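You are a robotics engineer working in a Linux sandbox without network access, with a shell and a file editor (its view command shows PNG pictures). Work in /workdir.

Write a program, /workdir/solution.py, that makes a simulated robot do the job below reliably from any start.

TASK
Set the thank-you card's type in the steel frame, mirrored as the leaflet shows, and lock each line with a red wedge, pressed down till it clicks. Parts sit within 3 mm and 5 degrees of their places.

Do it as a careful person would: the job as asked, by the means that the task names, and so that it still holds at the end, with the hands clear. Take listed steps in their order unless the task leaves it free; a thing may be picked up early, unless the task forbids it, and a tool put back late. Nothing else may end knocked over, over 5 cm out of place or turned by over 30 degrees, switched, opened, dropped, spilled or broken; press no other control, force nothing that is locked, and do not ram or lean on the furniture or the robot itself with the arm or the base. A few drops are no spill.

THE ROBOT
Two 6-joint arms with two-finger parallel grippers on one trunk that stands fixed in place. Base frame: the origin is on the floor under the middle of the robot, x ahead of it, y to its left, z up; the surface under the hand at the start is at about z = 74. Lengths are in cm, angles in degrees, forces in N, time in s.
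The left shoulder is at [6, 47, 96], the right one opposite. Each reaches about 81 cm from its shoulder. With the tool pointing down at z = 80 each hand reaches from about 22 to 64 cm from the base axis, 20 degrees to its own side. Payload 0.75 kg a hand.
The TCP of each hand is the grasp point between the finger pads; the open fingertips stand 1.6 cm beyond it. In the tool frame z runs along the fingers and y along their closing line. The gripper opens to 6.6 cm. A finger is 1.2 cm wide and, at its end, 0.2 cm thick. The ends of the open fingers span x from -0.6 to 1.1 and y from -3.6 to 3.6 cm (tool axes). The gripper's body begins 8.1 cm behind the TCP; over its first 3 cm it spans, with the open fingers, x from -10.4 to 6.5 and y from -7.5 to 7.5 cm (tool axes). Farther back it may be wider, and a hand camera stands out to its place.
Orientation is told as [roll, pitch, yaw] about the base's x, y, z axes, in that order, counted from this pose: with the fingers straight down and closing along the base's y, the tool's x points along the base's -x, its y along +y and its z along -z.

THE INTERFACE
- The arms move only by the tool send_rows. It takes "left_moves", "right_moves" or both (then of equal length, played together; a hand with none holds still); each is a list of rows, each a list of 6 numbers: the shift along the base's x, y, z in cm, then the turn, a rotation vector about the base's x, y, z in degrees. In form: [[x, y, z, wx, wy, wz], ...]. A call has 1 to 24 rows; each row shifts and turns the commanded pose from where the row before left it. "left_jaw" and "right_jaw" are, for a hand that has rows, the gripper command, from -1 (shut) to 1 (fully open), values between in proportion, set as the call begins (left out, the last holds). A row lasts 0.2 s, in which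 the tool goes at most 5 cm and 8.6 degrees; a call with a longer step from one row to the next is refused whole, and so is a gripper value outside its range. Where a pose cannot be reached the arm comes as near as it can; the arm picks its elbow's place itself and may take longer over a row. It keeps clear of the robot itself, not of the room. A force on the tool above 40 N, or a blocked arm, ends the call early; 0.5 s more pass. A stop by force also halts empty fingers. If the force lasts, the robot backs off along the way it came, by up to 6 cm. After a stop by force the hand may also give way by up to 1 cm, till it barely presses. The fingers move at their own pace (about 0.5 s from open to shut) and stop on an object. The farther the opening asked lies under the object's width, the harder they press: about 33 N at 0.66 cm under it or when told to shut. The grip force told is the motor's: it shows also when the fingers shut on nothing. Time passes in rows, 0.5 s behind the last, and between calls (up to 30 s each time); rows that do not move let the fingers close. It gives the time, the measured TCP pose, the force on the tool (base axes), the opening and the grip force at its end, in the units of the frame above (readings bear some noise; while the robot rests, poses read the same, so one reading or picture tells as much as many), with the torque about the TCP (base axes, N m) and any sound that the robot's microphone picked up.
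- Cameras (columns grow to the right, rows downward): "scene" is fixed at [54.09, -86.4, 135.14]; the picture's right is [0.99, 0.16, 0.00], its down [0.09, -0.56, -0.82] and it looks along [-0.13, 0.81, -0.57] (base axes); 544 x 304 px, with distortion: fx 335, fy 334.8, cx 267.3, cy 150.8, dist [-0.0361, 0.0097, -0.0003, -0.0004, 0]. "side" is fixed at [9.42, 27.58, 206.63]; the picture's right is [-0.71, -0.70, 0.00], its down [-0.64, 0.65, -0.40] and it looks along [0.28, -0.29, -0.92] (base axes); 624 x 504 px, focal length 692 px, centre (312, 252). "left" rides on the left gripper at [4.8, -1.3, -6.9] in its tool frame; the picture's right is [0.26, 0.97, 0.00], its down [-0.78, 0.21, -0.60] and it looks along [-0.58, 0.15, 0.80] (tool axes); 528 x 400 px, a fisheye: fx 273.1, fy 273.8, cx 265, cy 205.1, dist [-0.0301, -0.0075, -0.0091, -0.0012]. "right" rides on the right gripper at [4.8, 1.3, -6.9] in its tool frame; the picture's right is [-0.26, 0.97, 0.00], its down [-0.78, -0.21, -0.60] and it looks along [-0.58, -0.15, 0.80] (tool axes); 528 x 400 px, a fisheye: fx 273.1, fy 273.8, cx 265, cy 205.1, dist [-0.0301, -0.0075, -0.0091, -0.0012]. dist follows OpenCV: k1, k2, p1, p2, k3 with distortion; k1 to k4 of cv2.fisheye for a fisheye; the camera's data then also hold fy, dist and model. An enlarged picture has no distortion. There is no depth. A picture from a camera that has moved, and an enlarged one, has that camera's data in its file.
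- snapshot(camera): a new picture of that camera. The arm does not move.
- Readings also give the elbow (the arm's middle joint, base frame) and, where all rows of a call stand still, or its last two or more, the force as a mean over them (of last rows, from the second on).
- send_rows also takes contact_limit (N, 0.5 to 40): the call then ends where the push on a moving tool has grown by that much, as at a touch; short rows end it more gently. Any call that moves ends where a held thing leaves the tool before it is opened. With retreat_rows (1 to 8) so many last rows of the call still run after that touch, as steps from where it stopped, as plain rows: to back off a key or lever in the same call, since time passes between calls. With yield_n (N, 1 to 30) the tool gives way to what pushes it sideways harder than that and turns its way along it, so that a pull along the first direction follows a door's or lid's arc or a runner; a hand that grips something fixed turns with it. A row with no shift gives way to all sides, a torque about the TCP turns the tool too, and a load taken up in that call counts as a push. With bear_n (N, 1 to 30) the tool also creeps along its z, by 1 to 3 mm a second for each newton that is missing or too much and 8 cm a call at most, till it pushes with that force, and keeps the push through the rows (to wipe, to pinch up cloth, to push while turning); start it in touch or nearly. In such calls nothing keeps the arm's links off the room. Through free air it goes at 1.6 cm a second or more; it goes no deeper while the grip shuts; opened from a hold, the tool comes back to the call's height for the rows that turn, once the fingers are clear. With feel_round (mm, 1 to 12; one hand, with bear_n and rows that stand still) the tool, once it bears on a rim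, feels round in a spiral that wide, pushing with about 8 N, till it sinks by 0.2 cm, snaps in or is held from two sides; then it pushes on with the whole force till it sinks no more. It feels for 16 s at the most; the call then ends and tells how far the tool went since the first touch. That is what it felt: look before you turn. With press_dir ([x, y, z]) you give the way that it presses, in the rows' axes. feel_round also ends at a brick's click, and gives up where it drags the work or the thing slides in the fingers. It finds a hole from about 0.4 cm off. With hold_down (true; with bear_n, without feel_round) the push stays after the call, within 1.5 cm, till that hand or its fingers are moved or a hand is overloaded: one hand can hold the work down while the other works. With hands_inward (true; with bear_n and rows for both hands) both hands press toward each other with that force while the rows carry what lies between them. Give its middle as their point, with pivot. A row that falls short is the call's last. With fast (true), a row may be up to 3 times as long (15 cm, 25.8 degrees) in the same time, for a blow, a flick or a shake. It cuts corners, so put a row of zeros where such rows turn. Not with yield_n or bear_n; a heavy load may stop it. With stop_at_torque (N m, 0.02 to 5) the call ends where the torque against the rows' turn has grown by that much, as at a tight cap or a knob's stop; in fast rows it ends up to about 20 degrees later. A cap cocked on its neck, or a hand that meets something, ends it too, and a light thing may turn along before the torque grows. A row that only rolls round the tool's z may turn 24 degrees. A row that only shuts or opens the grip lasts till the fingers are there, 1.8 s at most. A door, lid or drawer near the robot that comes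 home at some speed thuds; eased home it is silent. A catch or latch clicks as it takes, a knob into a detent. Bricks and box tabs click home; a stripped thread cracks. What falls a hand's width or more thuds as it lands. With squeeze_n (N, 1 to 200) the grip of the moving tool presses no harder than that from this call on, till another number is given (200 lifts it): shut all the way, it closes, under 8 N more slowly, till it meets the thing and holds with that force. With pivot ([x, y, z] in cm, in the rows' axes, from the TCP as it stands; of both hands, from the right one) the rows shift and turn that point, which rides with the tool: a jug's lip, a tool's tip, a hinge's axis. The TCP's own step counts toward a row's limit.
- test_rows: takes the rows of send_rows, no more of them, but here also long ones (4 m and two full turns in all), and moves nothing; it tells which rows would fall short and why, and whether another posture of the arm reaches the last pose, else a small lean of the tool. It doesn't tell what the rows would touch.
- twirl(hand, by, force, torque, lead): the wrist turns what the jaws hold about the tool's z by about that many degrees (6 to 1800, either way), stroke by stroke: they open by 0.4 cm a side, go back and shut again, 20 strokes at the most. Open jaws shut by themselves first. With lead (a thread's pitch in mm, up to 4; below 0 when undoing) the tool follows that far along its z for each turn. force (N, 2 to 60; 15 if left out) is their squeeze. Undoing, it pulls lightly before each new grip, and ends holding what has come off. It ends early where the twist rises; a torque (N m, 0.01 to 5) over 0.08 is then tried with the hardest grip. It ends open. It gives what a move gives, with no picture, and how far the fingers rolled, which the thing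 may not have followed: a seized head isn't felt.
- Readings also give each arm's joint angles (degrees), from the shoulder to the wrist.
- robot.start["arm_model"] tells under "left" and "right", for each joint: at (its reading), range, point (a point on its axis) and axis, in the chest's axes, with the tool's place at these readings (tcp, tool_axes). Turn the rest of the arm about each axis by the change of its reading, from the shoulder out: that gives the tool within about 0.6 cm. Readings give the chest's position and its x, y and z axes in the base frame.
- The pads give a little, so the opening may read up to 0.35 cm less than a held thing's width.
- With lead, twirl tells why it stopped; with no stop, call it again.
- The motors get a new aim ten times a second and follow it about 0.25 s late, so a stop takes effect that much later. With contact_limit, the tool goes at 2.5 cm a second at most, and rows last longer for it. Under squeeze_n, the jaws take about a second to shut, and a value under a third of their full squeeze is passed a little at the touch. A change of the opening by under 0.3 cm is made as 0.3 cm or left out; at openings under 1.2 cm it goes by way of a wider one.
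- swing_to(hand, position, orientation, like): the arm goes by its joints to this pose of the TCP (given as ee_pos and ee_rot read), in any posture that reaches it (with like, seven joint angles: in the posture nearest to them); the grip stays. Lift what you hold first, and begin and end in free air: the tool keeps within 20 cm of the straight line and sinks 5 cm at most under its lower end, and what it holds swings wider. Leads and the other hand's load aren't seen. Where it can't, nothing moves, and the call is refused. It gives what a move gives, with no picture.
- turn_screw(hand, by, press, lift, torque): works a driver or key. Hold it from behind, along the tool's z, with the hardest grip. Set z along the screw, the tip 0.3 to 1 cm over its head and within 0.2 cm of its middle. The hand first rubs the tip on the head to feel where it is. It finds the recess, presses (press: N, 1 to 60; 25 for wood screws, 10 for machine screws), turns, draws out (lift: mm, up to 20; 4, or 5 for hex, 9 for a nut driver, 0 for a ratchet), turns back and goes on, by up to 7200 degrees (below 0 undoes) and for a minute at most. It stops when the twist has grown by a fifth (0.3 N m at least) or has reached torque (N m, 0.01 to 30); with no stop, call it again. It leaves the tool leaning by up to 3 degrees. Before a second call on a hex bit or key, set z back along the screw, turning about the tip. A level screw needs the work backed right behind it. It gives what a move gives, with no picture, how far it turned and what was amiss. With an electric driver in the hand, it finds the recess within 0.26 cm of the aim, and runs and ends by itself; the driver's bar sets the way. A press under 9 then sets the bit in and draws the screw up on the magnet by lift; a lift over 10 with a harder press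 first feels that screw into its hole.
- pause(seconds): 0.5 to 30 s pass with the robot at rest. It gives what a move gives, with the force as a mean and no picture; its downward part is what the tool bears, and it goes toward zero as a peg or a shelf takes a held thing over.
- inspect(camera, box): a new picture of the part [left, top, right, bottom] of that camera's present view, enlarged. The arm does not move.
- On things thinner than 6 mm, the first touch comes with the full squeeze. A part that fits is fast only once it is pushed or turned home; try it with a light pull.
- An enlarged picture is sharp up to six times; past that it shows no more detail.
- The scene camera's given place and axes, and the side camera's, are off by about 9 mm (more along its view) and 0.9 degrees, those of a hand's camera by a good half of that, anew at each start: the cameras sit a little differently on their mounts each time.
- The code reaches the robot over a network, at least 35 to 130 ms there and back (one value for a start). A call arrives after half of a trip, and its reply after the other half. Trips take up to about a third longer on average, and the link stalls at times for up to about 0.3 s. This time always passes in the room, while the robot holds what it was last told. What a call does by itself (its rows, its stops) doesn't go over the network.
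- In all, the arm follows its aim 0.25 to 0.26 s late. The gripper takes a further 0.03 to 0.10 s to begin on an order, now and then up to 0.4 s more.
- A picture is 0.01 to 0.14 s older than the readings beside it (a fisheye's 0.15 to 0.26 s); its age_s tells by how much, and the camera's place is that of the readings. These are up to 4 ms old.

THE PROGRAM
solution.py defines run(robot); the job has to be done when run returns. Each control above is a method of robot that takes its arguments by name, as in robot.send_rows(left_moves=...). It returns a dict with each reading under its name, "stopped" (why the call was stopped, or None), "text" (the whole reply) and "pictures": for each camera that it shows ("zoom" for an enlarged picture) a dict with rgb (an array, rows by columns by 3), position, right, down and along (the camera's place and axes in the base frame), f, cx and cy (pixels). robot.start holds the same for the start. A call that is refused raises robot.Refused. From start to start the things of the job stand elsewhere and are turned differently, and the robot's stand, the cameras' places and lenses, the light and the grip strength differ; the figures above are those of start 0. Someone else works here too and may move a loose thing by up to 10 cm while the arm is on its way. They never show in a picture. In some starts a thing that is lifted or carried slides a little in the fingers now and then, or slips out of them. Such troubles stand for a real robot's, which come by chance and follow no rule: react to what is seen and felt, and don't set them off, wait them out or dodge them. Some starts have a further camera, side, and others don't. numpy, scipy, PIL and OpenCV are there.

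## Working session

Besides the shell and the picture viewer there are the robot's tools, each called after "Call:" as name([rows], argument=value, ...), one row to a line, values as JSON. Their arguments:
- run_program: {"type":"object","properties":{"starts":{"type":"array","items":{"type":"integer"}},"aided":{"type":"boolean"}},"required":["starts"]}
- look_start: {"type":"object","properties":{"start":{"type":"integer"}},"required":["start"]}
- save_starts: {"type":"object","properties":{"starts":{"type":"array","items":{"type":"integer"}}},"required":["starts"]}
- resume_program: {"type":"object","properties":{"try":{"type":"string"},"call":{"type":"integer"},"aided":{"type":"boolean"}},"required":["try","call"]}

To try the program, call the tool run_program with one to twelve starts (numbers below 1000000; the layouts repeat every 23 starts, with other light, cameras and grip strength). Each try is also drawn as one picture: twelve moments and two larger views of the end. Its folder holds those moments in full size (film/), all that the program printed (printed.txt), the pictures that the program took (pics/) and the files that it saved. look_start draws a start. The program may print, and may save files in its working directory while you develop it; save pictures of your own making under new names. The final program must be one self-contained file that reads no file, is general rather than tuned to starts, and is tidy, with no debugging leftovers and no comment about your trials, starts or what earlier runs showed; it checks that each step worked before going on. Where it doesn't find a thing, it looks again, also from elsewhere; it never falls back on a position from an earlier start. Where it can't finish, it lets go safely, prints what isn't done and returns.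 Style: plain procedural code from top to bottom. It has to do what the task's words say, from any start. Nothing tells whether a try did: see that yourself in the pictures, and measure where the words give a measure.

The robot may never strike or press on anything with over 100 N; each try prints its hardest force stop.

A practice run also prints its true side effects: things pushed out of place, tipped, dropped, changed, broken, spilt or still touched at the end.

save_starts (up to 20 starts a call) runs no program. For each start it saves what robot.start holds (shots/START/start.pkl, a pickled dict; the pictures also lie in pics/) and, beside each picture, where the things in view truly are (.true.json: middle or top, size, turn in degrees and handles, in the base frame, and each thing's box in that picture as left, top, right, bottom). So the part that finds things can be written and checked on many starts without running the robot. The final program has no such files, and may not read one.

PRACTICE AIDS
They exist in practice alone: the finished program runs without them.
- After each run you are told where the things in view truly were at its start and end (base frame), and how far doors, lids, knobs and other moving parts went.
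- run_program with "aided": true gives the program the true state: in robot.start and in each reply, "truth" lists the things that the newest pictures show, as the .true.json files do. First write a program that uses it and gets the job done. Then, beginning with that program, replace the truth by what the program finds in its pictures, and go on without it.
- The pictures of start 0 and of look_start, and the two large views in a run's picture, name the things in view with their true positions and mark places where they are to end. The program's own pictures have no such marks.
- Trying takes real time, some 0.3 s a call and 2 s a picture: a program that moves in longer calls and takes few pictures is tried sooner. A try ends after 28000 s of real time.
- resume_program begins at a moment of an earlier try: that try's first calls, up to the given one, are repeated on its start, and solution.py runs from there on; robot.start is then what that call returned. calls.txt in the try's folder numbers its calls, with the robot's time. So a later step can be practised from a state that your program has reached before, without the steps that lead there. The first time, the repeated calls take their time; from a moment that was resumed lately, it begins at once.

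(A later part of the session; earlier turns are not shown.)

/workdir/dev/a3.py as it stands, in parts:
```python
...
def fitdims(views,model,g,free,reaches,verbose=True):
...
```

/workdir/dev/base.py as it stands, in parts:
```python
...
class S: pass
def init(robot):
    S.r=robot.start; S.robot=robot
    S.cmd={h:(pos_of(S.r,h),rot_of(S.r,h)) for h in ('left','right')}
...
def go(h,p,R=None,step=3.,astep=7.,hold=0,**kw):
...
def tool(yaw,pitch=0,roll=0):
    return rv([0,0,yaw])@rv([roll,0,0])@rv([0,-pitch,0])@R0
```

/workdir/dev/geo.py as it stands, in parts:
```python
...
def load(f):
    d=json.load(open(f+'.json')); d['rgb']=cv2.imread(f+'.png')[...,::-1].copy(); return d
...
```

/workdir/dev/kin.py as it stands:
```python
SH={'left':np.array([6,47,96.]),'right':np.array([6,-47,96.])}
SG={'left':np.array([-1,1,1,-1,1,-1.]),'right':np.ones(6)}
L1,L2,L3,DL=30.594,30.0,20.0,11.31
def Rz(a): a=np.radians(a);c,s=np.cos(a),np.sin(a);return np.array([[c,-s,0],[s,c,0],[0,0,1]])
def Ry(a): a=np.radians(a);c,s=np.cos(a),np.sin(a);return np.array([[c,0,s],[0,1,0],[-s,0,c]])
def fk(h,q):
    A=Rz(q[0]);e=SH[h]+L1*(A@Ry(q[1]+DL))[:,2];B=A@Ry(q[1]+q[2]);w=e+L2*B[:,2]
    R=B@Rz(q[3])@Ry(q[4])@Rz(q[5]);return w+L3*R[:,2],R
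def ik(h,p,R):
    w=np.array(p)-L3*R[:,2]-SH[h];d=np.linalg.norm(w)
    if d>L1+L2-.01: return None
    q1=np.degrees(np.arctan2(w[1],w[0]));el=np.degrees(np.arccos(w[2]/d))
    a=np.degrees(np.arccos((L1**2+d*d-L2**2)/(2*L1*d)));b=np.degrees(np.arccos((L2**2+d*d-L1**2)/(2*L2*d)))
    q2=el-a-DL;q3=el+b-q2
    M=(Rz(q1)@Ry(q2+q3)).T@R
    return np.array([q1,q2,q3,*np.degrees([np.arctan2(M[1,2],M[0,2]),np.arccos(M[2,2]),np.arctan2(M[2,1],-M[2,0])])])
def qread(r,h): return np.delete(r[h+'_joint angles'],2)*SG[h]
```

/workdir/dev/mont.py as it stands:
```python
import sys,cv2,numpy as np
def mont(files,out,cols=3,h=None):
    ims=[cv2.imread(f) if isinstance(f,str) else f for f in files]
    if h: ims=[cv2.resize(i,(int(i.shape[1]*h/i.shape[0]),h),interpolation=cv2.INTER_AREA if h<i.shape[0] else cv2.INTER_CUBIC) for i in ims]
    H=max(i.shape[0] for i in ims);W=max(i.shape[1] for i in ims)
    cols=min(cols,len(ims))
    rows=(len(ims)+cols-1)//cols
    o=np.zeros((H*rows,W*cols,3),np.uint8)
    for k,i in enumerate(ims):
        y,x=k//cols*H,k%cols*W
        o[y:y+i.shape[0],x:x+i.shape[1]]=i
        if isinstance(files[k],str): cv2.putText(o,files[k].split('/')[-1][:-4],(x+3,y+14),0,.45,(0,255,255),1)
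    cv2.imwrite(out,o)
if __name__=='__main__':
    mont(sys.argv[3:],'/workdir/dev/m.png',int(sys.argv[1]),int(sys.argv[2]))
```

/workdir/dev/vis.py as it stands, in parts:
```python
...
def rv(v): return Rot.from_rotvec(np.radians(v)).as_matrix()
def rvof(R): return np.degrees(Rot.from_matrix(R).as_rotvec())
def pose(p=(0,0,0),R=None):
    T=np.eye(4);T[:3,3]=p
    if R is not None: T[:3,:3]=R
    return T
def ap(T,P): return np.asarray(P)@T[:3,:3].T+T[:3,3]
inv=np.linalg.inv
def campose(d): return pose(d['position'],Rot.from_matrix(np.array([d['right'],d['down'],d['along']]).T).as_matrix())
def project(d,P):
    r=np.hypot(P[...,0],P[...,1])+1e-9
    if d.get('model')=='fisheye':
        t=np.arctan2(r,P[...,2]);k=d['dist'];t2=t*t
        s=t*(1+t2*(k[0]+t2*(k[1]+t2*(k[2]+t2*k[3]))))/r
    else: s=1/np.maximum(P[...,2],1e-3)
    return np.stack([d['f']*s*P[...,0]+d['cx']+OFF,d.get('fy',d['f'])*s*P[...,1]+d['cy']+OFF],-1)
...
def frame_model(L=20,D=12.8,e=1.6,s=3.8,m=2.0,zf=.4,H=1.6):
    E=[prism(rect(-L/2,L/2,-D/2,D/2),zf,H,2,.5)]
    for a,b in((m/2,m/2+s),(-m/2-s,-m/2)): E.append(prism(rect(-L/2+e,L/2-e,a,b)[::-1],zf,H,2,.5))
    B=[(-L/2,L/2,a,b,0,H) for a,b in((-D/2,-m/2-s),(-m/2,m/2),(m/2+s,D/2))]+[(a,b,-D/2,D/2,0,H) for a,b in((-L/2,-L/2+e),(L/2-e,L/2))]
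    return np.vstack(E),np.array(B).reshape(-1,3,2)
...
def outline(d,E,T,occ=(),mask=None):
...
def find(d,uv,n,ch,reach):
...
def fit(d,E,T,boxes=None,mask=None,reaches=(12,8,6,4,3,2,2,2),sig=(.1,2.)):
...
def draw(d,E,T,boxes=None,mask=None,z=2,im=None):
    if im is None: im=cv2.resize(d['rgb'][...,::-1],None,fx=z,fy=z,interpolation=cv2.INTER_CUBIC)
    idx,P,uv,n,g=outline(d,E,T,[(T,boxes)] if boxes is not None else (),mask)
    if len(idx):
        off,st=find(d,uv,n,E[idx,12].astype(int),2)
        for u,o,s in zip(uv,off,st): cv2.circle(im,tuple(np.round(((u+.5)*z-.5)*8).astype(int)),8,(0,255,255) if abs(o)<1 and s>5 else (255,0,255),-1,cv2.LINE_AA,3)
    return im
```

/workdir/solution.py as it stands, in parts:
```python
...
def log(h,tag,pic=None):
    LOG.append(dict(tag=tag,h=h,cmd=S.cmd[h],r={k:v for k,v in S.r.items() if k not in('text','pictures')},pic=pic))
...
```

View /workdir/dev/m.png

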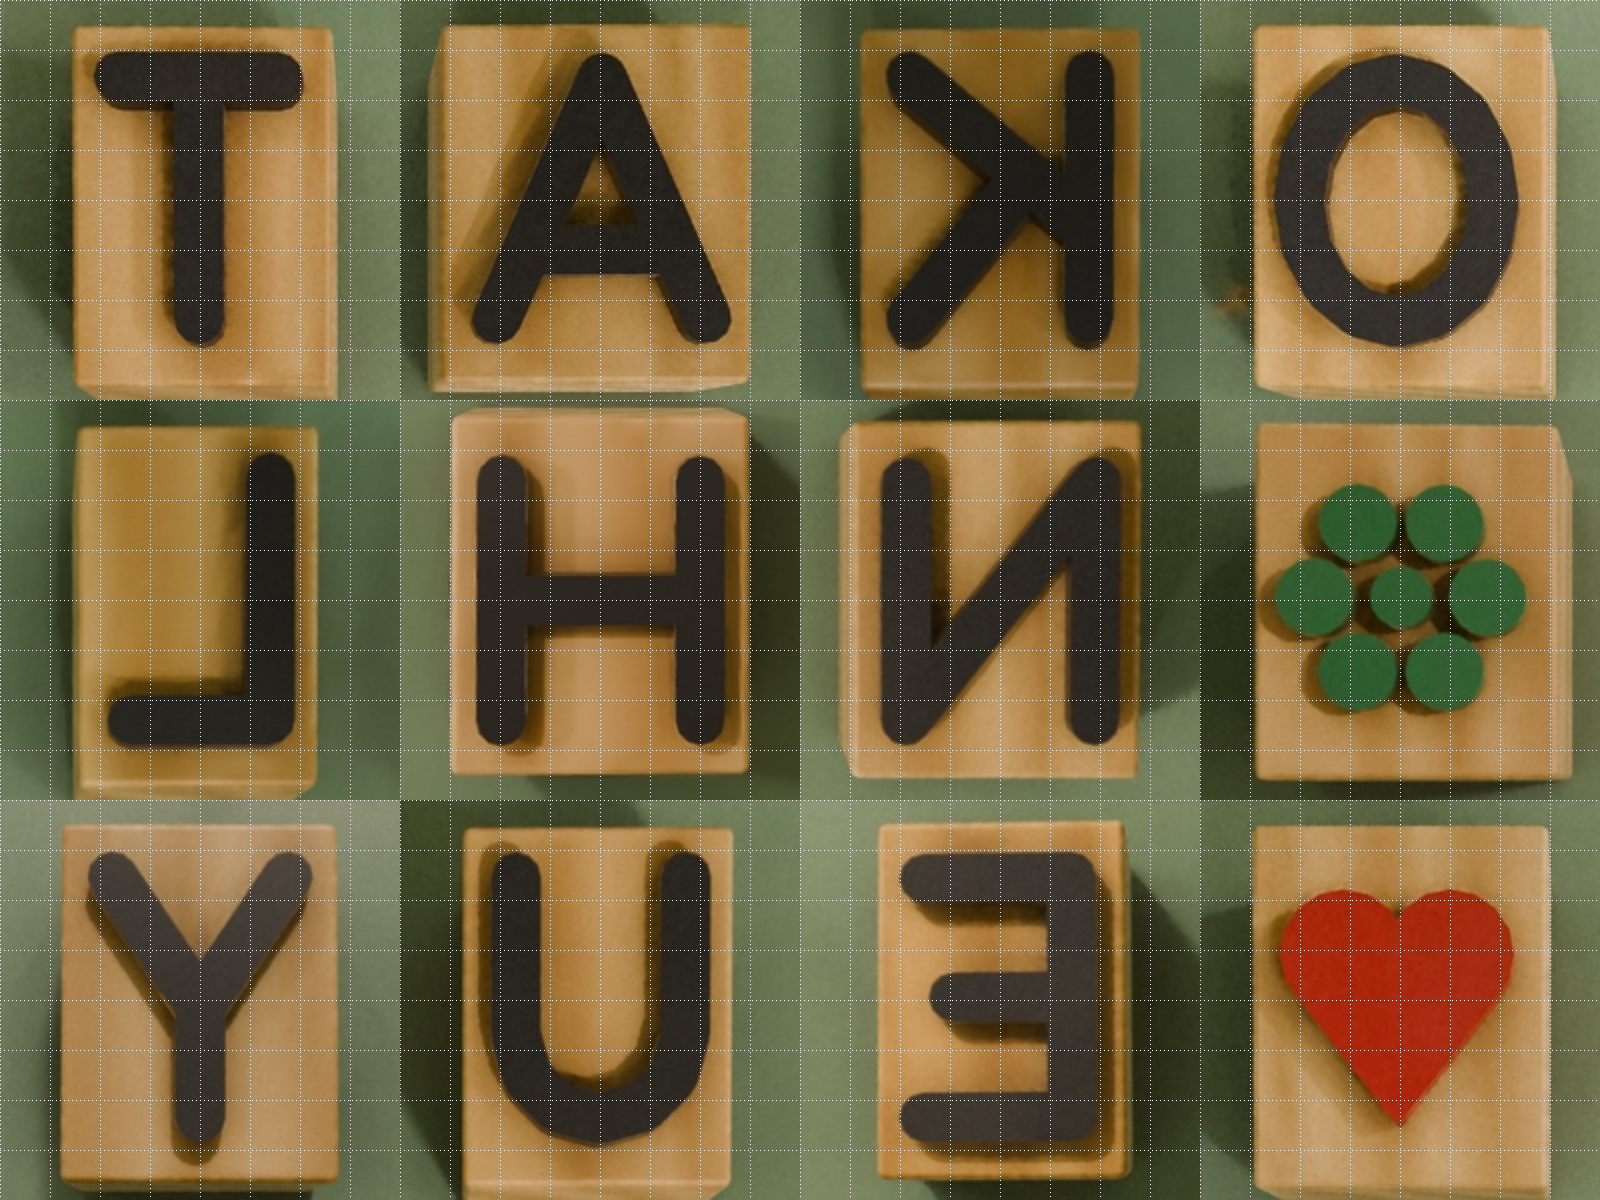

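```bash
cd /workdir; cat > dev/a5.py <<'E'
import sys,pickle,time; sys.path.insert(0,'dev')
from vis import *; from mont import mont; from a3 import fitdims
from scipy.optimize import least_squares
exec(open('dev/kin.py').read())
np.set_printoptions(precision=2,suppress=True,linewidth=170)
M=pose([4.8,1.27,-6.9],Rot.from_matrix(np.array([[-0.2560, 0.9667, 0.0], [-0.776, -0.2054, -0.5963], [-0.5765, -0.1527, 0.8027]]).T).as_matrix())
W=pose([52.95,-10,74],rv([0,0,-90]));G=[20,12.54,1.6,3.68,2,.82,1.6];E,B=frame_model(*G);h='right'
def cam(x,v,mode):
    q=v['q']+x[:6]
    if mode>0:
        p,R=fk(h,v['q']);w=p-L3*R[:,2];r=np.hypot(*(w-SH[h])[:2])
        q=q+[0,x[12]*(r-50)/50,x[13]*(np.sin(np.radians(v['q'][1]+v['q'][2]))-1),0,0,0]
        ax5=(Rz(q[0])@Ry(q[1]+q[2]));a6=(ax5@Rz(q[3]))[:,1];tq=np.cross(R[:,2],[0,0,-1.])
        q=q+[0,0,0,x[14]*tq@ax5[:,2],x[15]*tq@a6,0]
    if mode>1: q=q+x[16:22]*v['dir']
    return pose(x[22:25])@pose(*fk(h,q))@M@pose(x[9:12],rv(x[6:9]))
def res(x,V,mode,full=False):
    o=[]
    for v in V:
        C=cam(x,v,mode);Ct=W@inv(v['T']);D=Ct@inv(C);c=C[:3,3]+C[:3,2]*10
        o.append(np.r_[rvof(D[:3,:3]),(ap(D,c)-c)*5])
    if full: return np.array(o)/[1,1,1,5,5,5]
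    return np.r_[np.ravel(o),x*np.r_[[.03]*6,[.3]*3,[.5]*3,[.03]*10,[.5]*3]]
allv=[]
for run in ('007_start0','007_start9'):
    L=[e for e in pickle.load(open(f'runs/{run}/log.pkl','rb')) if e['pic'] is not None]
    mask=cv2.dilate((np.percentile([e['pic']['rgb'].max(2) for e in L[33:]],70,0)<85).astype(np.uint8),np.ones((7,7)))>0
    c0={'007_start0':([-2.6,-4.4,-.8],[-.7,.8,0]),'007_start9':([2.55,2.1,1.1],[.7,-1.5,-.4])}[run]
    V=[];qp=0
    for k,e in enumerate(L):
        C=campose(e['pic']);Tt=C@inv(M);q=ik(h,Tt[:3,3],Tt[:3,:3]);Ct=pose(C[:3,3]+c0[1],rv(c0[0])@C[:3,:3])
        T,sc,_=fit(e['pic'],E,inv(Ct)@W,B,mask,(20,14,10,8,6,4,3,2,2));qc=ik(h,*e['cmd'])
        V.append(dict(d=e['pic'],mask=mask,T=T,sc=sc,q=q,k=k,dir=np.sign(qc-qp),qc=qc));qp=qc
    for it in range(3):
        good=[v for v in V if v['sc']>.75 and v['k']>31]
        x=least_squares(res,np.zeros(25),args=(good,1),loss='soft_l1').x
        for v in V:
            T,sc,_=fit(v['d'],E,inv(cam(x,v,1))@W,B,mask,(10,8,6,4,3,2,2))
            if sc>v['sc']: v['T'],v['sc']=T,sc
    good=[v for v in V if v['sc']>.7 and v['k']>31];print(run,len(good));allv+=good
    for mode in (0,1,2):
        x=least_squares(res,np.zeros(25),args=(good,mode),loss='soft_l1').x
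        r=res(x,good,mode,True);print(mode,x[:6],x[6:12],x[12:16],x[16:22],x[22:],'\n   rms',r.std(0),'max',np.abs(r).max(0))
    x=least_squares(res,np.zeros(25),args=(good,1),loss='soft_l1').x
    for v in V[:33:2]:
        Tt=W@inv(v['T'])@inv(M@pose(x[9:12],rv(x[6:9])));Tt[:3,3]-=x[22:25]
        print('%5.2f %.2f'%((v['qc']-V[0]['qc'])[0],v['sc']),res(x,[v],1,True)[0],ik(h,Tt[:3,3],Tt[:3,:3])-v['q'])
fitdims(allv,frame_model,G,[1,2,3,4,5],[2,2,2])
E
time python3 dev/a5.py
```

```text
007_start0 34
0 [ 1.73  0.23 -0.03 -5.4  -1.02  4.54] [ 0.32 -0.05  0.03 -0.03  0.02 -0.57] [-0. -0. -0.  0.] [ 0.  0.  0. -0.  0.  0.] [-0.45  0.35  0.27] 
   rms [0.42 0.3  0.23 0.09 0.18 0.15] max [1.71 0.89 0.67 0.39 0.75 0.4 ]
1 [ 1.72  0.21  0.07 -5.42 -1.06  4.53] [ 0.3  -0.05  0.03 -0.04  0.03 -0.58] [-0.05  0.91 -0.19  0.32] [ 0. -0.  0. -0. -0.  0.] [-0.46  0.37  0.26] 
   rms [0.43 0.3  0.22 0.09 0.18 0.15] max [1.7  0.95 0.65 0.36 0.75 0.39]
2 [ 1.78  0.35 -0.   -5.44 -1.15  4.58] [ 0.31 -0.06  0.03 -0.05  0.04 -0.62] [-0.24  1.04 -0.37  0.26] [-0.05  0.01 -0.   -0.05 -0.01  0.  ] [-0.45  0.31  0.31] 
   rms [0.43 0.3  0.24 0.09 0.17 0.15] max [1.79 0.99 0.66 0.34 0.68 0.38]
 0.00 0.80 [-0.18  0.03  0.07  0.07  0.01 -0.07] [ 1.73  0.48 -0.33 -5.54 -0.86  4.48]
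 0.60 0.89 [-0.05  0.11  0.1   0.05  0.04 -0.03] [ 1.7   0.45 -0.36 -5.38 -0.84  4.37]
 1.20 0.94 [-0.04  0.21  0.06  0.03  0.04  0.01] [ 1.69  0.43 -0.41 -5.3  -0.72  4.37]
 1.80 0.95 [-0.04  0.18  0.01  0.01  0.03  0.03] [ 1.7   0.36 -0.34 -5.31 -0.75  4.44]
 1.20 0.94 [-0.03  0.25  0.01  0.02  0.03  0.03] [ 1.67  0.41 -0.42 -5.25 -0.68  4.38]
 0.60 0.93 [-0.03  0.14  0.08  0.01 -0.01 -0.  ] [ 1.68  0.29 -0.14 -5.35 -0.91  4.37]
 0.00 0.91 [-0.11  0.02  0.08  0.02  0.01 -0.03] [ 1.74  0.35 -0.16 -5.49 -0.96  4.48]
-0.60 0.80 [-0.11 -0.    0.11  0.07 -0.01 -0.1 ] [ 1.7   0.41 -0.14 -5.51 -1.06  4.42]
-1.20 0.69 [-0.67  1.85 -0.17  0.09  0.64  0.75] [ 1.89  2.29 -5.38 -4.48  4.06  4.01]
-1.80 0.75 [-0.57  1.   -0.23  0.    0.49  0.47] [ 2.03  1.56 -3.42 -5.06  2.21  4.54]
-1.80 0.72 [-0.49  0.66 -0.24  0.    0.42  0.41] [ 2.05  1.24 -2.69 -5.28  1.52  4.72]
-1.20 0.76 [-0.67  0.9  -0.34  0.03  0.53  0.49] [ 2.1   1.68 -3.65 -5.22  2.34  4.77]
-0.60 0.74 [-1.3   0.96 -0.67  0.03  0.7   0.48] [ 2.38  2.38 -4.9  -5.62  3.42  5.38]
 0.00 0.77 [ 0.06 -0.05  0.1   0.08 -0.05 -0.1 ] [ 1.62  0.26  0.14 -5.43 -1.33  4.36]
 0.60 0.89 [-0.08  0.1   0.05  0.05  0.02 -0.02] [ 1.7   0.43 -0.35 -5.41 -0.81  4.43]
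 1.00 0.92 [-0.03  0.13  0.06  0.04  0.03 -0.01] [ 1.7   0.39 -0.31 -5.35 -0.84  4.39]
 1.20 0.94 [-0.04  0.23  0.11  0.03  0.04  0.04] [ 1.68  0.4  -0.44 -5.29 -0.67  4.3 ]
007_start9 35
0 [-0.84 -0.18  0.04  3.13  0.32 -2.7 ] [-0.18 -0.07 -0.16  0.27  0.34  1.46] [ 0. -0. -0. -0.] [ 0.  0.  0. -0. -0.  0.] [ 0.19 -0.32  0.29] 
   rms [0.72 0.38 0.25 0.12 0.21 0.12] max [2.   1.23 0.58 0.38 0.53 0.34]
1 [-0.84 -0.28  0.17  3.13  0.3  -2.7 ] [-0.2  -0.08 -0.17  0.26  0.35  1.45] [ 0.09  0.59 -0.1   0.27] [ 0.  0.  0. -0.  0. -0.] [ 0.22 -0.29  0.24] 
   rms [0.72 0.39 0.25 0.12 0.21 0.12] max [2.   1.27 0.57 0.35 0.54 0.3 ]
2 [-0.81 -0.16  0.14  3.14  0.2  -2.69] [-0.19 -0.09 -0.18  0.26  0.37  1.42] [-0.14  0.72 -0.17  0.25] [-0.04  0.02 -0.01 -0.02 -0.01  0.05] [ 0.22 -0.33  0.29] 
   rms [0.72 0.39 0.26 0.12 0.21 0.12] max [1.99 1.28 0.55 0.35 0.57 0.29]
 0.00 0.75 [ 0.09  0.04  0.12  0.06 -0.   -0.07] [-0.92 -0.16  0.06  3.22  0.24 -2.94]
 0.60 0.79 [ 0.05 -0.01  0.16  0.1  -0.01 -0.04] [-0.92 -0.14 -0.04  3.14  0.3  -2.95]
 1.20 0.88 [ 0.28 -0.12  0.21  0.04 -0.08 -0.09] [-0.99 -0.48  0.69  3.25 -0.32 -3.15]
 1.80 0.94 [ 0.06  0.29  0.03 -0.    0.09  0.1 ] [-0.87 -0.09 -0.4   3.36  0.8  -2.8 ]
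 1.20 0.95 [ 0.17  0.    0.14 -0.   -0.01 -0.03] [-0.9  -0.36  0.36  3.24  0.04 -2.96]
 0.60 0.91 [ 0.35 -0.1   0.21  0.04 -0.08 -0.12] [-1.01 -0.49  0.73  3.31 -0.4  -3.19]
 0.00 0.83 [ 0.48 -0.12  0.25  0.04 -0.16 -0.17] [-1.12 -0.64  1.11  3.41 -0.7  -3.38]
-0.60 0.70 [-0.71  1.23 -0.6   0.01  0.47  0.44] [-0.58  1.28 -3.57  3.37  3.81 -1.79]
-1.20 0.78 [-0.38  0.99 -0.3   0.    0.32  0.4 ] [-0.72  0.76 -2.54  3.46  2.96 -2.32]
-1.80 0.79 [ 0.    0.61 -0.06  0.02  0.14  0.2 ] [-0.9   0.24 -1.2   3.52  1.62 -2.79]
-1.80 0.77 [0.13 0.3  0.08 0.02 0.09 0.18] [-0.9  -0.12 -0.51  3.43  0.98 -2.92]
-1.20 0.78 [-0.13  0.57 -0.07  0.04  0.18  0.25] [-0.83  0.34 -1.48  3.38  1.85 -2.66]
-0.60 0.74 [-0.34  0.95 -0.27  0.04  0.32  0.43] [-0.75  0.77 -2.62  3.45  2.96 -2.36]
 0.00 0.68 [-0.21  0.32 -0.11  0.09  0.13  0.06] [-0.82  0.33 -1.08  3.16  1.28 -2.54]
 0.60 0.79 [ 0.26 -0.02  0.28  0.08 -0.07 -0.1 ] [-1.03 -0.33  0.42  3.3  -0.09 -3.26]
 1.00 0.85 [ 0.41 -0.11  0.25  0.05 -0.12 -0.12] [-1.07 -0.56  0.88  3.36 -0.49 -3.31]
 1.20 0.89 [ 0.45 -0.09  0.25  0.04 -0.09 -0.1 ] [-1.06 -0.55  0.81  3.39 -0.44 -3.31]
2 [20.   12.52  1.61  3.65  2.01  0.86  1.6 ] [0.73 0.86 0.94] 0.198 [0.13 0.76]
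2 [20.   12.51  1.62  3.64  2.02  0.88  1.6 ] [0.73 0.85 0.94] 0.189 [0.16 0.63]
2 [20.   12.51  1.62  3.63  2.02  0.88  1.6 ] [0.74 0.86 0.94] 0.189 [0.14 0.6 ]
real	0m20.219s
user	0m20.144s
sys	0m0.260s
```

```bash
cd /workdir; cat >> dev/a5.py <<'E'
pickle.dump(allv,open('/tmp/allv.pkl','wb'))
E
python3 dev/a5.py >/dev/null; cat > dev/a6.py <<'E'
import sys,pickle,time; sys.path.insert(0,'dev')
from vis import *; from mont import mont
np.set_printoptions(precision=3,suppress=True,linewidth=170)
V=pickle.load(open('/tmp/allv.pkl','rb'))
G=[20,12.54,1.6,3.68,2,.82,1.6];E,B=frame_model(*G)
for VV in (V[:34],V[34:]):
  x=np.zeros(7);d0=dict(VV[0]['d'])
  def setp(d,x):
    d.update(f=d0['f']+x[0],fy=d0['fy']+x[1],cx=d0['cx']+x[2],cy=d0['cy']+x[3],dist=np.array(d0['dist'])+[x[4]/100,x[5]/100,0,0])
  for reach in(5,4,3,3,2,2,2,2):
    H=np.eye(7)*.01;b=np.zeros(7);sc=[];rs=[]
    for v in VV:
        d=v['d'];setp(d,x);T,s,info=fit(d,E,v['T'],B,v['mask'],(reach,reach));v['T']=T;sc.append(s)
        idx,P,uv,n,gg=outline(d,E,T,[(T,B)],v['mask']);off,st=find(d,uv,n,E[idx,12].astype(int),reach)
        w=np.clip(st/20,0,1)*(st>5)/(1+(off/(reach*.3))**2)**2
        D=[]
        for j in range(6):
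            d2=dict(d);setp(d2,x+np.eye(7)[j]*1e-3);D.append(((project(d2,P)-uv)*n).sum(1)*1e3)
        D=np.array(D+[np.ones(len(P))]).T;A=np.c_[np.cross(P-P.mean(0),gg),gg];off=off-x[6]
        K=np.linalg.solve(A.T@(A*w[:,None])+1e-6*np.eye(6),A.T@(np.c_[D,off]*w[:,None]));Z=np.c_[D,off]-A@K
        H+=Z[:,:-1].T@(Z[:,:-1]*w[:,None]);b+=Z[:,:-1].T@(w*Z[:,-1]);rs.append(np.sqrt(np.average(off**2,weights=w+1e-9)))
    x+=np.linalg.solve(H,b);print(reach,x,np.percentile(sc,[10,50,90]),np.median(rs))
  for v in VV: setp(v['d'],x*0)
mont([draw(v['d'],E,fit(v['d'],E,v['T'],B,v['mask'],(3,3,2))[0],B,v['mask'],1.5) for v in [V[i] for i in (0,5,40,50)]],'dev/m.png',2)
E
python3 dev/a6.py
```

```text
5 [ 1.872  1.488 -0.704  2.565  0.123  0.14  -0.009] [0.736 0.86  0.942] 0.30286329580210125
4 [ 2.184  1.759 -0.82   2.73   0.076  0.169 -0.018] [0.731 0.86  0.944] 0.2635777721020369
3 [ 2.225  1.812 -0.868  2.473  0.035  0.143 -0.026] [0.743 0.881 0.945] 0.22943420276329157
3 [ 2.252  1.846 -0.852  2.398  0.015  0.139 -0.027] [0.741 0.879 0.945] 0.22905913634262054
2 [ 2.166  1.735 -0.818  1.952 -0.059  0.148 -0.03 ] [0.746 0.883 0.945] 0.18953577287425594
2 [ 2.122  1.68  -0.741  1.785 -0.09   0.151 -0.029] [0.749 0.879 0.945] 0.19027295718065904
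2 [ 2.118  1.673 -0.682  1.721 -0.112  0.157 -0.029] [0.748 0.877 0.945] 0.1899604206058349
2 [ 2.111  1.664 -0.644  1.701 -0.118  0.157 -0.029] [0.745 0.879 0.945] 0.1898947879156438
5 [ 2.705  3.086 -0.389  1.965 -0.426  0.316 -0.007] [0.723 0.826 0.927] 0.3431640557601258
4 [ 3.284  3.802 -0.495  2.076 -0.581  0.379 -0.017] [0.731 0.821 0.935] 0.3056279305069595
3 [ 3.321  3.886 -0.445  1.899 -0.645  0.373 -0.029] [0.73  0.826 0.935] 0.261271687209715
3 [ 3.352  3.94  -0.431  1.867 -0.668  0.37  -0.029] [0.734 0.826 0.935] 0.26239678601422634
2 [ 3.247  3.828 -0.394  1.717 -0.678  0.352 -0.036] [0.743 0.826 0.935] 0.20780804030767905
2 [ 3.151  3.714 -0.429  1.669 -0.673  0.345 -0.036] [0.732 0.826 0.935] 0.20793556968049068
2 [ 3.077  3.626 -0.443  1.652 -0.654  0.328 -0.036] [0.73  0.826 0.935] 0.20737904087191872
2 [ 3.01   3.531 -0.452  1.632 -0.634  0.316 -0.036] [0.732 0.826 0.933] 0.20787306967609642
```

View /workdir/dev/m.png

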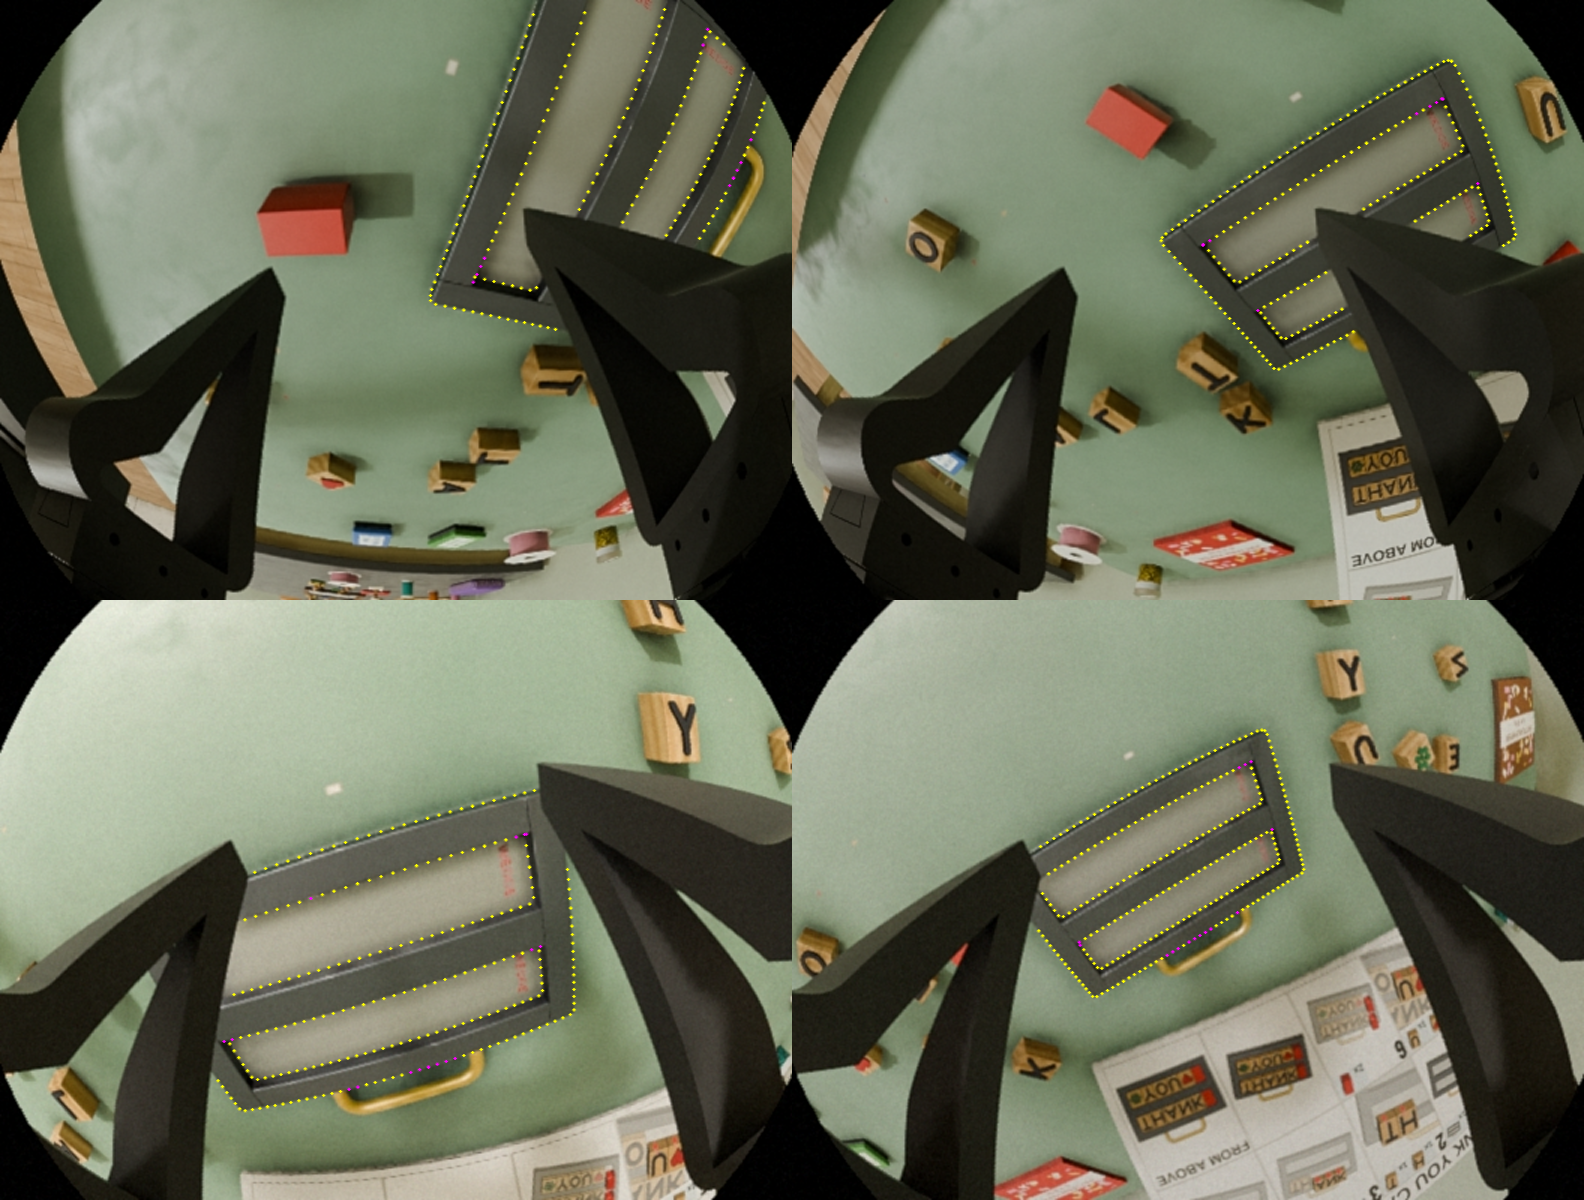

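```bash
cd /workdir; cat > dev/a7.py <<'E'
import sys,pickle,time; sys.path.insert(0,'dev')
from vis import *; from geo import load
np.set_printoptions(precision=2,suppress=True,linewidth=170)
pairs=[(load('runs/006_start0/pics/%03d_right'%a),load('runs/006_start0/pics/%03d_zoom'%(a+1))) for a in (3,8,11,21)]
L=pickle.load(open('runs/008_start5/log.pkl','rb'));pairs+=[(L[i]['pic'],L[i+1]['pic']) for i in (0,8,36,40)]
for a,z in pairs:
    H,W=z['rgb'].shape[:2];u,v=np.meshgrid(np.arange(W),np.arange(H))
    P=np.stack([(u-z['cx'])/z['f'],(v-z['cy'])/z['f'],np.ones_like(u)],-1);uv=project(a,P).astype(np.float32)
    A=cv2.remap(a['rgb'],uv[...,0],uv[...,1],cv2.INTER_CUBIC);g=lambda i:cv2.GaussianBlur(cv2.cvtColor(i,cv2.COLOR_RGB2GRAY),(0,0),1.5)
    c=cv2.goodFeaturesToTrack(g(z['rgb']),60,.03,12);c2,st,err=cv2.calcOpticalFlowPyrLK(g(z['rgb']),g(A),c,None,winSize=(21,21),maxLevel=1)
    c=c[:,0];c2=c2[:,0];pr=lambda c:project(a,np.c_[(c[:,0]-z['cx'])/z['f'],(c[:,1]-z['cy'])/z['f'],np.ones(len(c))])
    d=pr(c2)-pr(c);X=np.c_[np.ones(len(c)),(pr(c)-[265,205])/100];k=np.linalg.norm(d-np.median(d,0),axis=1)<1.5
    print(round(z['f']),len(c),np.median(d,0),d[k].std(0),np.linalg.lstsq(X[k],d[k],rcond=None)[0].T.ravel(),np.array(a['position'])-z['position'])
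E
python3 dev/a7.py
```

```text
355 60 [ 0.04 -0.42] [0.48 0.51] [-0.08 -0.11 -0.41 -0.43  0.14 -0.3 ] [-0.02 -0.01 -0.02]
355 57 [-0.47 -0.49] [0.41 0.57] [-0.48 -0.06 -0.09 -0.33  0.1  -0.1 ] [ 0.01  0.01 -0.01]
355 33 [0.55 0.29] [0.73 0.86] [0.52 0.19 0.27 0.32 0.47 1.27] [0.01 0.   0.  ]
415 45 [-0.24  0.16] [0.45 0.66] [-0.26  0.07 -0.21 -0.63  0.01  0.78] [-0.02 -0.01 -0.01]
662 50 [ 0.19 -0.82] [0.55 0.83] [ 0.02  0.06 -0.09 -1.69  0.14 -1.29] [0. 0. 0.]
695 60 [-0.98 -2.29] [0.44 0.53] [ 0.14 -0.14  0.69 -3.34  0.16 -0.56] [0.   0.01 0.  ]
704 51 [-0.18 -0.27] [0.71 0.49] [ 0.36 -0.5   0.36 -0.99 -0.13 -0.7 ] [0. 0. 0.]
692 34 [-0.41 -0.27] [0.41 0.53] [-1.41 -0.1  -0.9  -0.41  0.1  -0.03] [0. 0. 0.]
```

```bash
cd /workdir; cat >> dev/a7.py <<'E'
from mont import mont
ims=[]
for a,z in (pairs[0],pairs[3],pairs[5]):
    H,W=z['rgb'].shape[:2];u,v=np.meshgrid(np.arange(W),np.arange(H))
    P=np.stack([(u-z['cx'])/z['f'],(v-z['cy'])/z['f'],np.ones_like(u)],-1);uv=project(a,P).astype(np.float32)
    A=cv2.remap(a['rgb'],uv[...,0],uv[...,1],cv2.INTER_CUBIC).astype(np.float32);Z=cv2.GaussianBlur(z['rgb'],(0,0),1).astype(np.float32)
    ims.append(np.clip(128+3*(A-Z*A.mean()/Z.mean()),0,255).astype(np.uint8))
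mont(ims,'dev/m.png',3)
E
python3 dev/a7.py >/dev/null
```

```text
(no output)
```

View /workdir/dev/m.png

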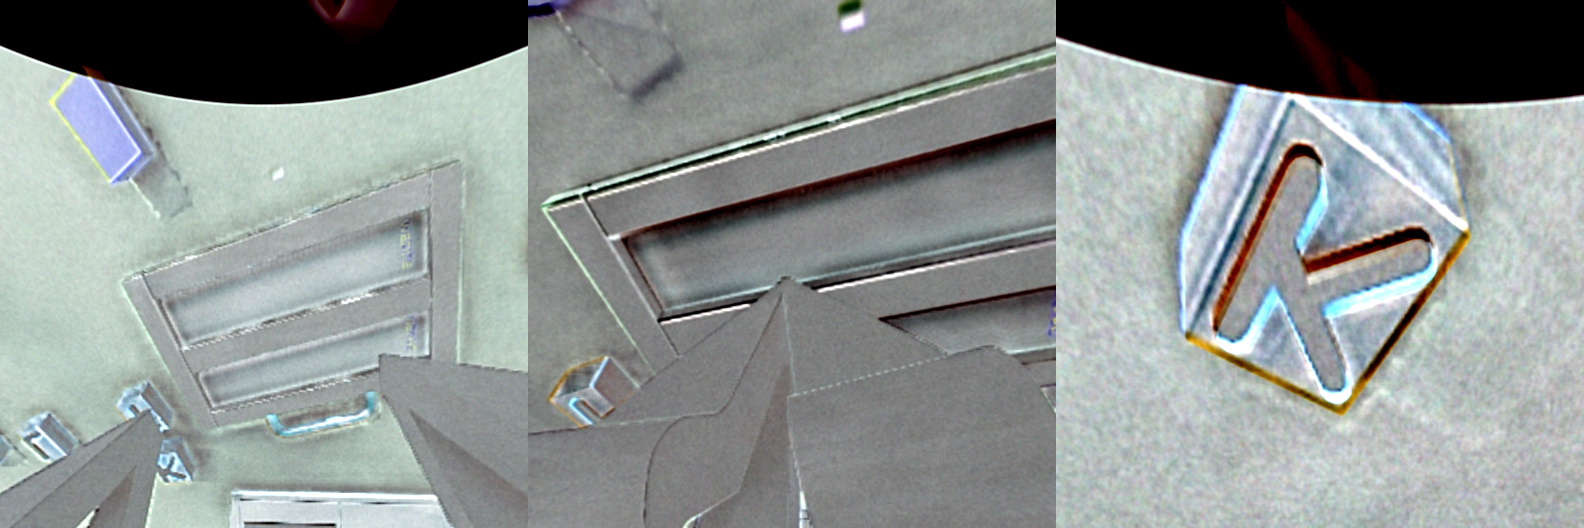

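```bash
cd /workdir; cat dev/base.py dev/kin.py > solution.py; cat >> solution.py <<'E'
LOG=[]
def log(h,tag,pic=None):
    LOG.append(dict(tag=tag,h=h,cmd=S.cmd[h],r={k:v for k,v in S.r.items() if k not in('text','pictures')},pic=pic))
def snap(h,tag,box=None):
    r=S.robot.snapshot(camera=h) if box is None else S.robot.inspect(camera=h,box=box)
    log('right',tag,list(r['pictures'].values())[0])
def show(h,tag=''): pass
def run(robot):
    init(robot);h='right'
    go('left',[33,25,100],tool(0))
    sc=robot.start['pictures']['scene'];A=np.array([sc['right'],sc['down'],sc['along']])
    p=np.array([42,-48,104.]);v=p-sc['position'];v/=np.linalg.norm(v)
    z=np.array([0,0,-1.]);z-=v*(v@z);z/=np.linalg.norm(z)
    for x in (np.cross(z,v),-v):
        if x[0]>.5: x=-x
        R=np.array([x,np.cross(z,x),z]).T
        for jaw in (1,-1):
            go(h,p,R,hold=4,right_jaw=jaw)
            c=A@(p-2.5*z-sc['position']);u=c[:2]/c[2]*sc['f']+[sc['cx'],sc['cy']]
            snap('scene','finger',[int(u[0]-80),int(u[1]-45),int(u[0]+80),int(u[1]+45)])
    go(h,[46,-13,88],tool(0),right_jaw=1)
    for tgt,yaw in (([44,-10,84],30),([44.3,-10.3,83.5],30),([49,-15,86],-30)):
        go(h,tgt,tool(yaw));print('move',S.r['time'],S.r['right_ee_pos'],S.r['right_ee_rot'])
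        for k in range(6):
            snap(h,'settle',[150,40,380,270]);print(LOG[-1]['pic']['position'],LOG[-1]['pic']['age_s']);time.sleep(.2)
        t=time.time();S.r=robot.pause(seconds=1);print(time.time()-t,S.r['time'],S.r['right_ee_pos'],S.r['right_ee_rot'])
    go(h,[36,-10,84],tool(0))
    for jaw in (1,.5,0,-.5):
        go(h,[36,-10,84],hold=5,right_jaw=jaw);snap(h,'jaw');snap(h,'jawz',[110,50,420,360])
    for box in ([0,0,528,400],[60,0,470,400],[100,20,430,300],[100,100,430,200]):
        snap(h,'box',box);d=LOG[-1]['pic'];print(box,d['f'],d['cx'],d['cy'],d['rgb'].shape)
    pickle.dump(LOG,open('log.pkl','wb'))
E

```

```text
(no output)
```

Call:
run_program(starts=[0])

```text
start 0: the program ran to its end; ended at 41 s after 51 calls; force stops 0; side effects: none; picture: runs/009_start0/film.png
truly, at the start (base frame, cm): letter t block middle [56.2, -23.8, 75.2], turned -81.0 degrees; letter h block middle [46.5, 13.0, 75.2], turned 88.0 degrees; letter a block middle [55.3, -41.0, 75.2], turned -93.0 degrees; letter n block middle [44.5, 22.9, 75.2], turned 6.0 degrees; letter k block middle [62.1, -24.4, 75.2], turned -93.0 degrees; flower block middle [54.9, 14.1, 75.2], turned -161.0 degrees; letter y block middle [37.9, -5.0, 75.2], turned 125.0 degrees; letter o block middle [35.9, -33.5, 75.2], turned -69.0 degrees; letter u block middle [52.1, 6.1, 75.2], turned -94.0 degrees; heart block middle [44.2, -43.1, 75.2], turned -130.0 degrees; locking wedge middle [40.3, -16.5, 75.4], turned -75.0 degrees; locking wedge middle [65.1, 4.8, 75.4], turned 8.0 degrees; printing frame middle [54.5, -10.0, 74.8], turned -90.0 degrees; letter l block middle [56.5, -34.0, 75.2], turned -85.0 degrees; letter e block middle [56.5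, 21.5, 75.2], turned 82.0 degrees
truly, at the end (base frame, cm): letter t block middle [56.2, -23.8, 75.2], turned -81.0 degrees; letter h block middle [46.5, 13.0, 75.2], turned 88.0 degrees; letter a block middle [55.3, -41.0, 75.2], turned -93.0 degrees; letter n block middle [44.5, 22.9, 75.2], turned 6.0 degrees; letter k block middle [62.1, -24.4, 75.2], turned -93.0 degrees; flower block middle [54.9, 14.1, 75.2], turned -161.0 degrees; letter y block middle [37.9, -5.0, 75.2], turned 125.0 degrees; letter o block middle [35.9, -33.5, 75.2], turned -69.0 degrees; letter u block middle [52.1, 6.1, 75.2], turned -94.0 degrees; heart block middle [44.2, -43.1, 75.2], turned -130.0 degrees; locking wedge middle [40.3, -16.5, 75.4], turned -75.0 degrees; locking wedge middle [65.1, 4.8, 75.4], turned 8.0 degrees; printing frame middle [54.5, -10.0, 74.8], turned -90.0 degrees; letter l block middle [56.5, -34.0, 75.2], turned -85.0 degrees; letter e block middle [56.5, 21.5, 75.2], turned 82.0 degrees; paper pad middle [59.0, 44.0, 74.6], turned -95.0 degrees
move 18.9 [44.02, -10.55, 83.82] [0.3, 0.4, 29.3]
[ 39.32 -11.86  90.78] 0.169
[ 39.32 -11.86  90.78] 0.185
[ 39.32 -11.85  90.78] 0.179
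[ 39.32 -11.85  90.78] 0.195
[ 39.32 -11.85  90.78] 0.188
[ 39.32 -11.85  90.78] 0.181
0.6924467086791992 22.0 [44.03, -10.51, 83.8] [0.4, 0.4, 29.4]
move 22.8 [44.13, -10.4, 83.47] [0.4, 0.1, 29.8]
[ 39.43 -11.82  90.36] 0.183
[ 39.43 -11.82  90.34] 0.166
[ 39.43 -11.82  90.34] 0.193
[ 39.43 -11.82  90.33] 0.186
[ 39.43 -11.82  90.33] 0.169
[ 39.43 -11.82  90.33] 0.196
0.6869378089904785 25.9 [44.15, -10.43, 83.39] [0.4, 0.2, 29.8]
move 28.4 [48.08, -15.15, 84.56] [-1.7, 0.2, -29.3]
[ 44.68 -11.62  91.44] 0.186
[ 44.68 -11.62  91.45] 0.189
[ 44.68 -11.62  91.45] 0.173
[ 44.69 -11.62  91.46] 0.166
[ 44.69 -11.62  91.47] 0.192
[ 44.7  -11.62  91.48] 0.185
0.8521842956542969 31.5 [48.13, -15.14, 84.66] [-1.5, 0.2, -29.4]
[0, 0, 528, 400] 123.1 263.8 263.8 (528, 528, 3)
[60, 0, 470, 400] 123.1 263.8 263.8 (528, 528, 3)
[100, 20, 430, 300] 286.6 263.8 350.3 (528, 528, 3)
[100, 100, 430, 200] 349.4 263.8 350.9 (528, 528, 3)
```

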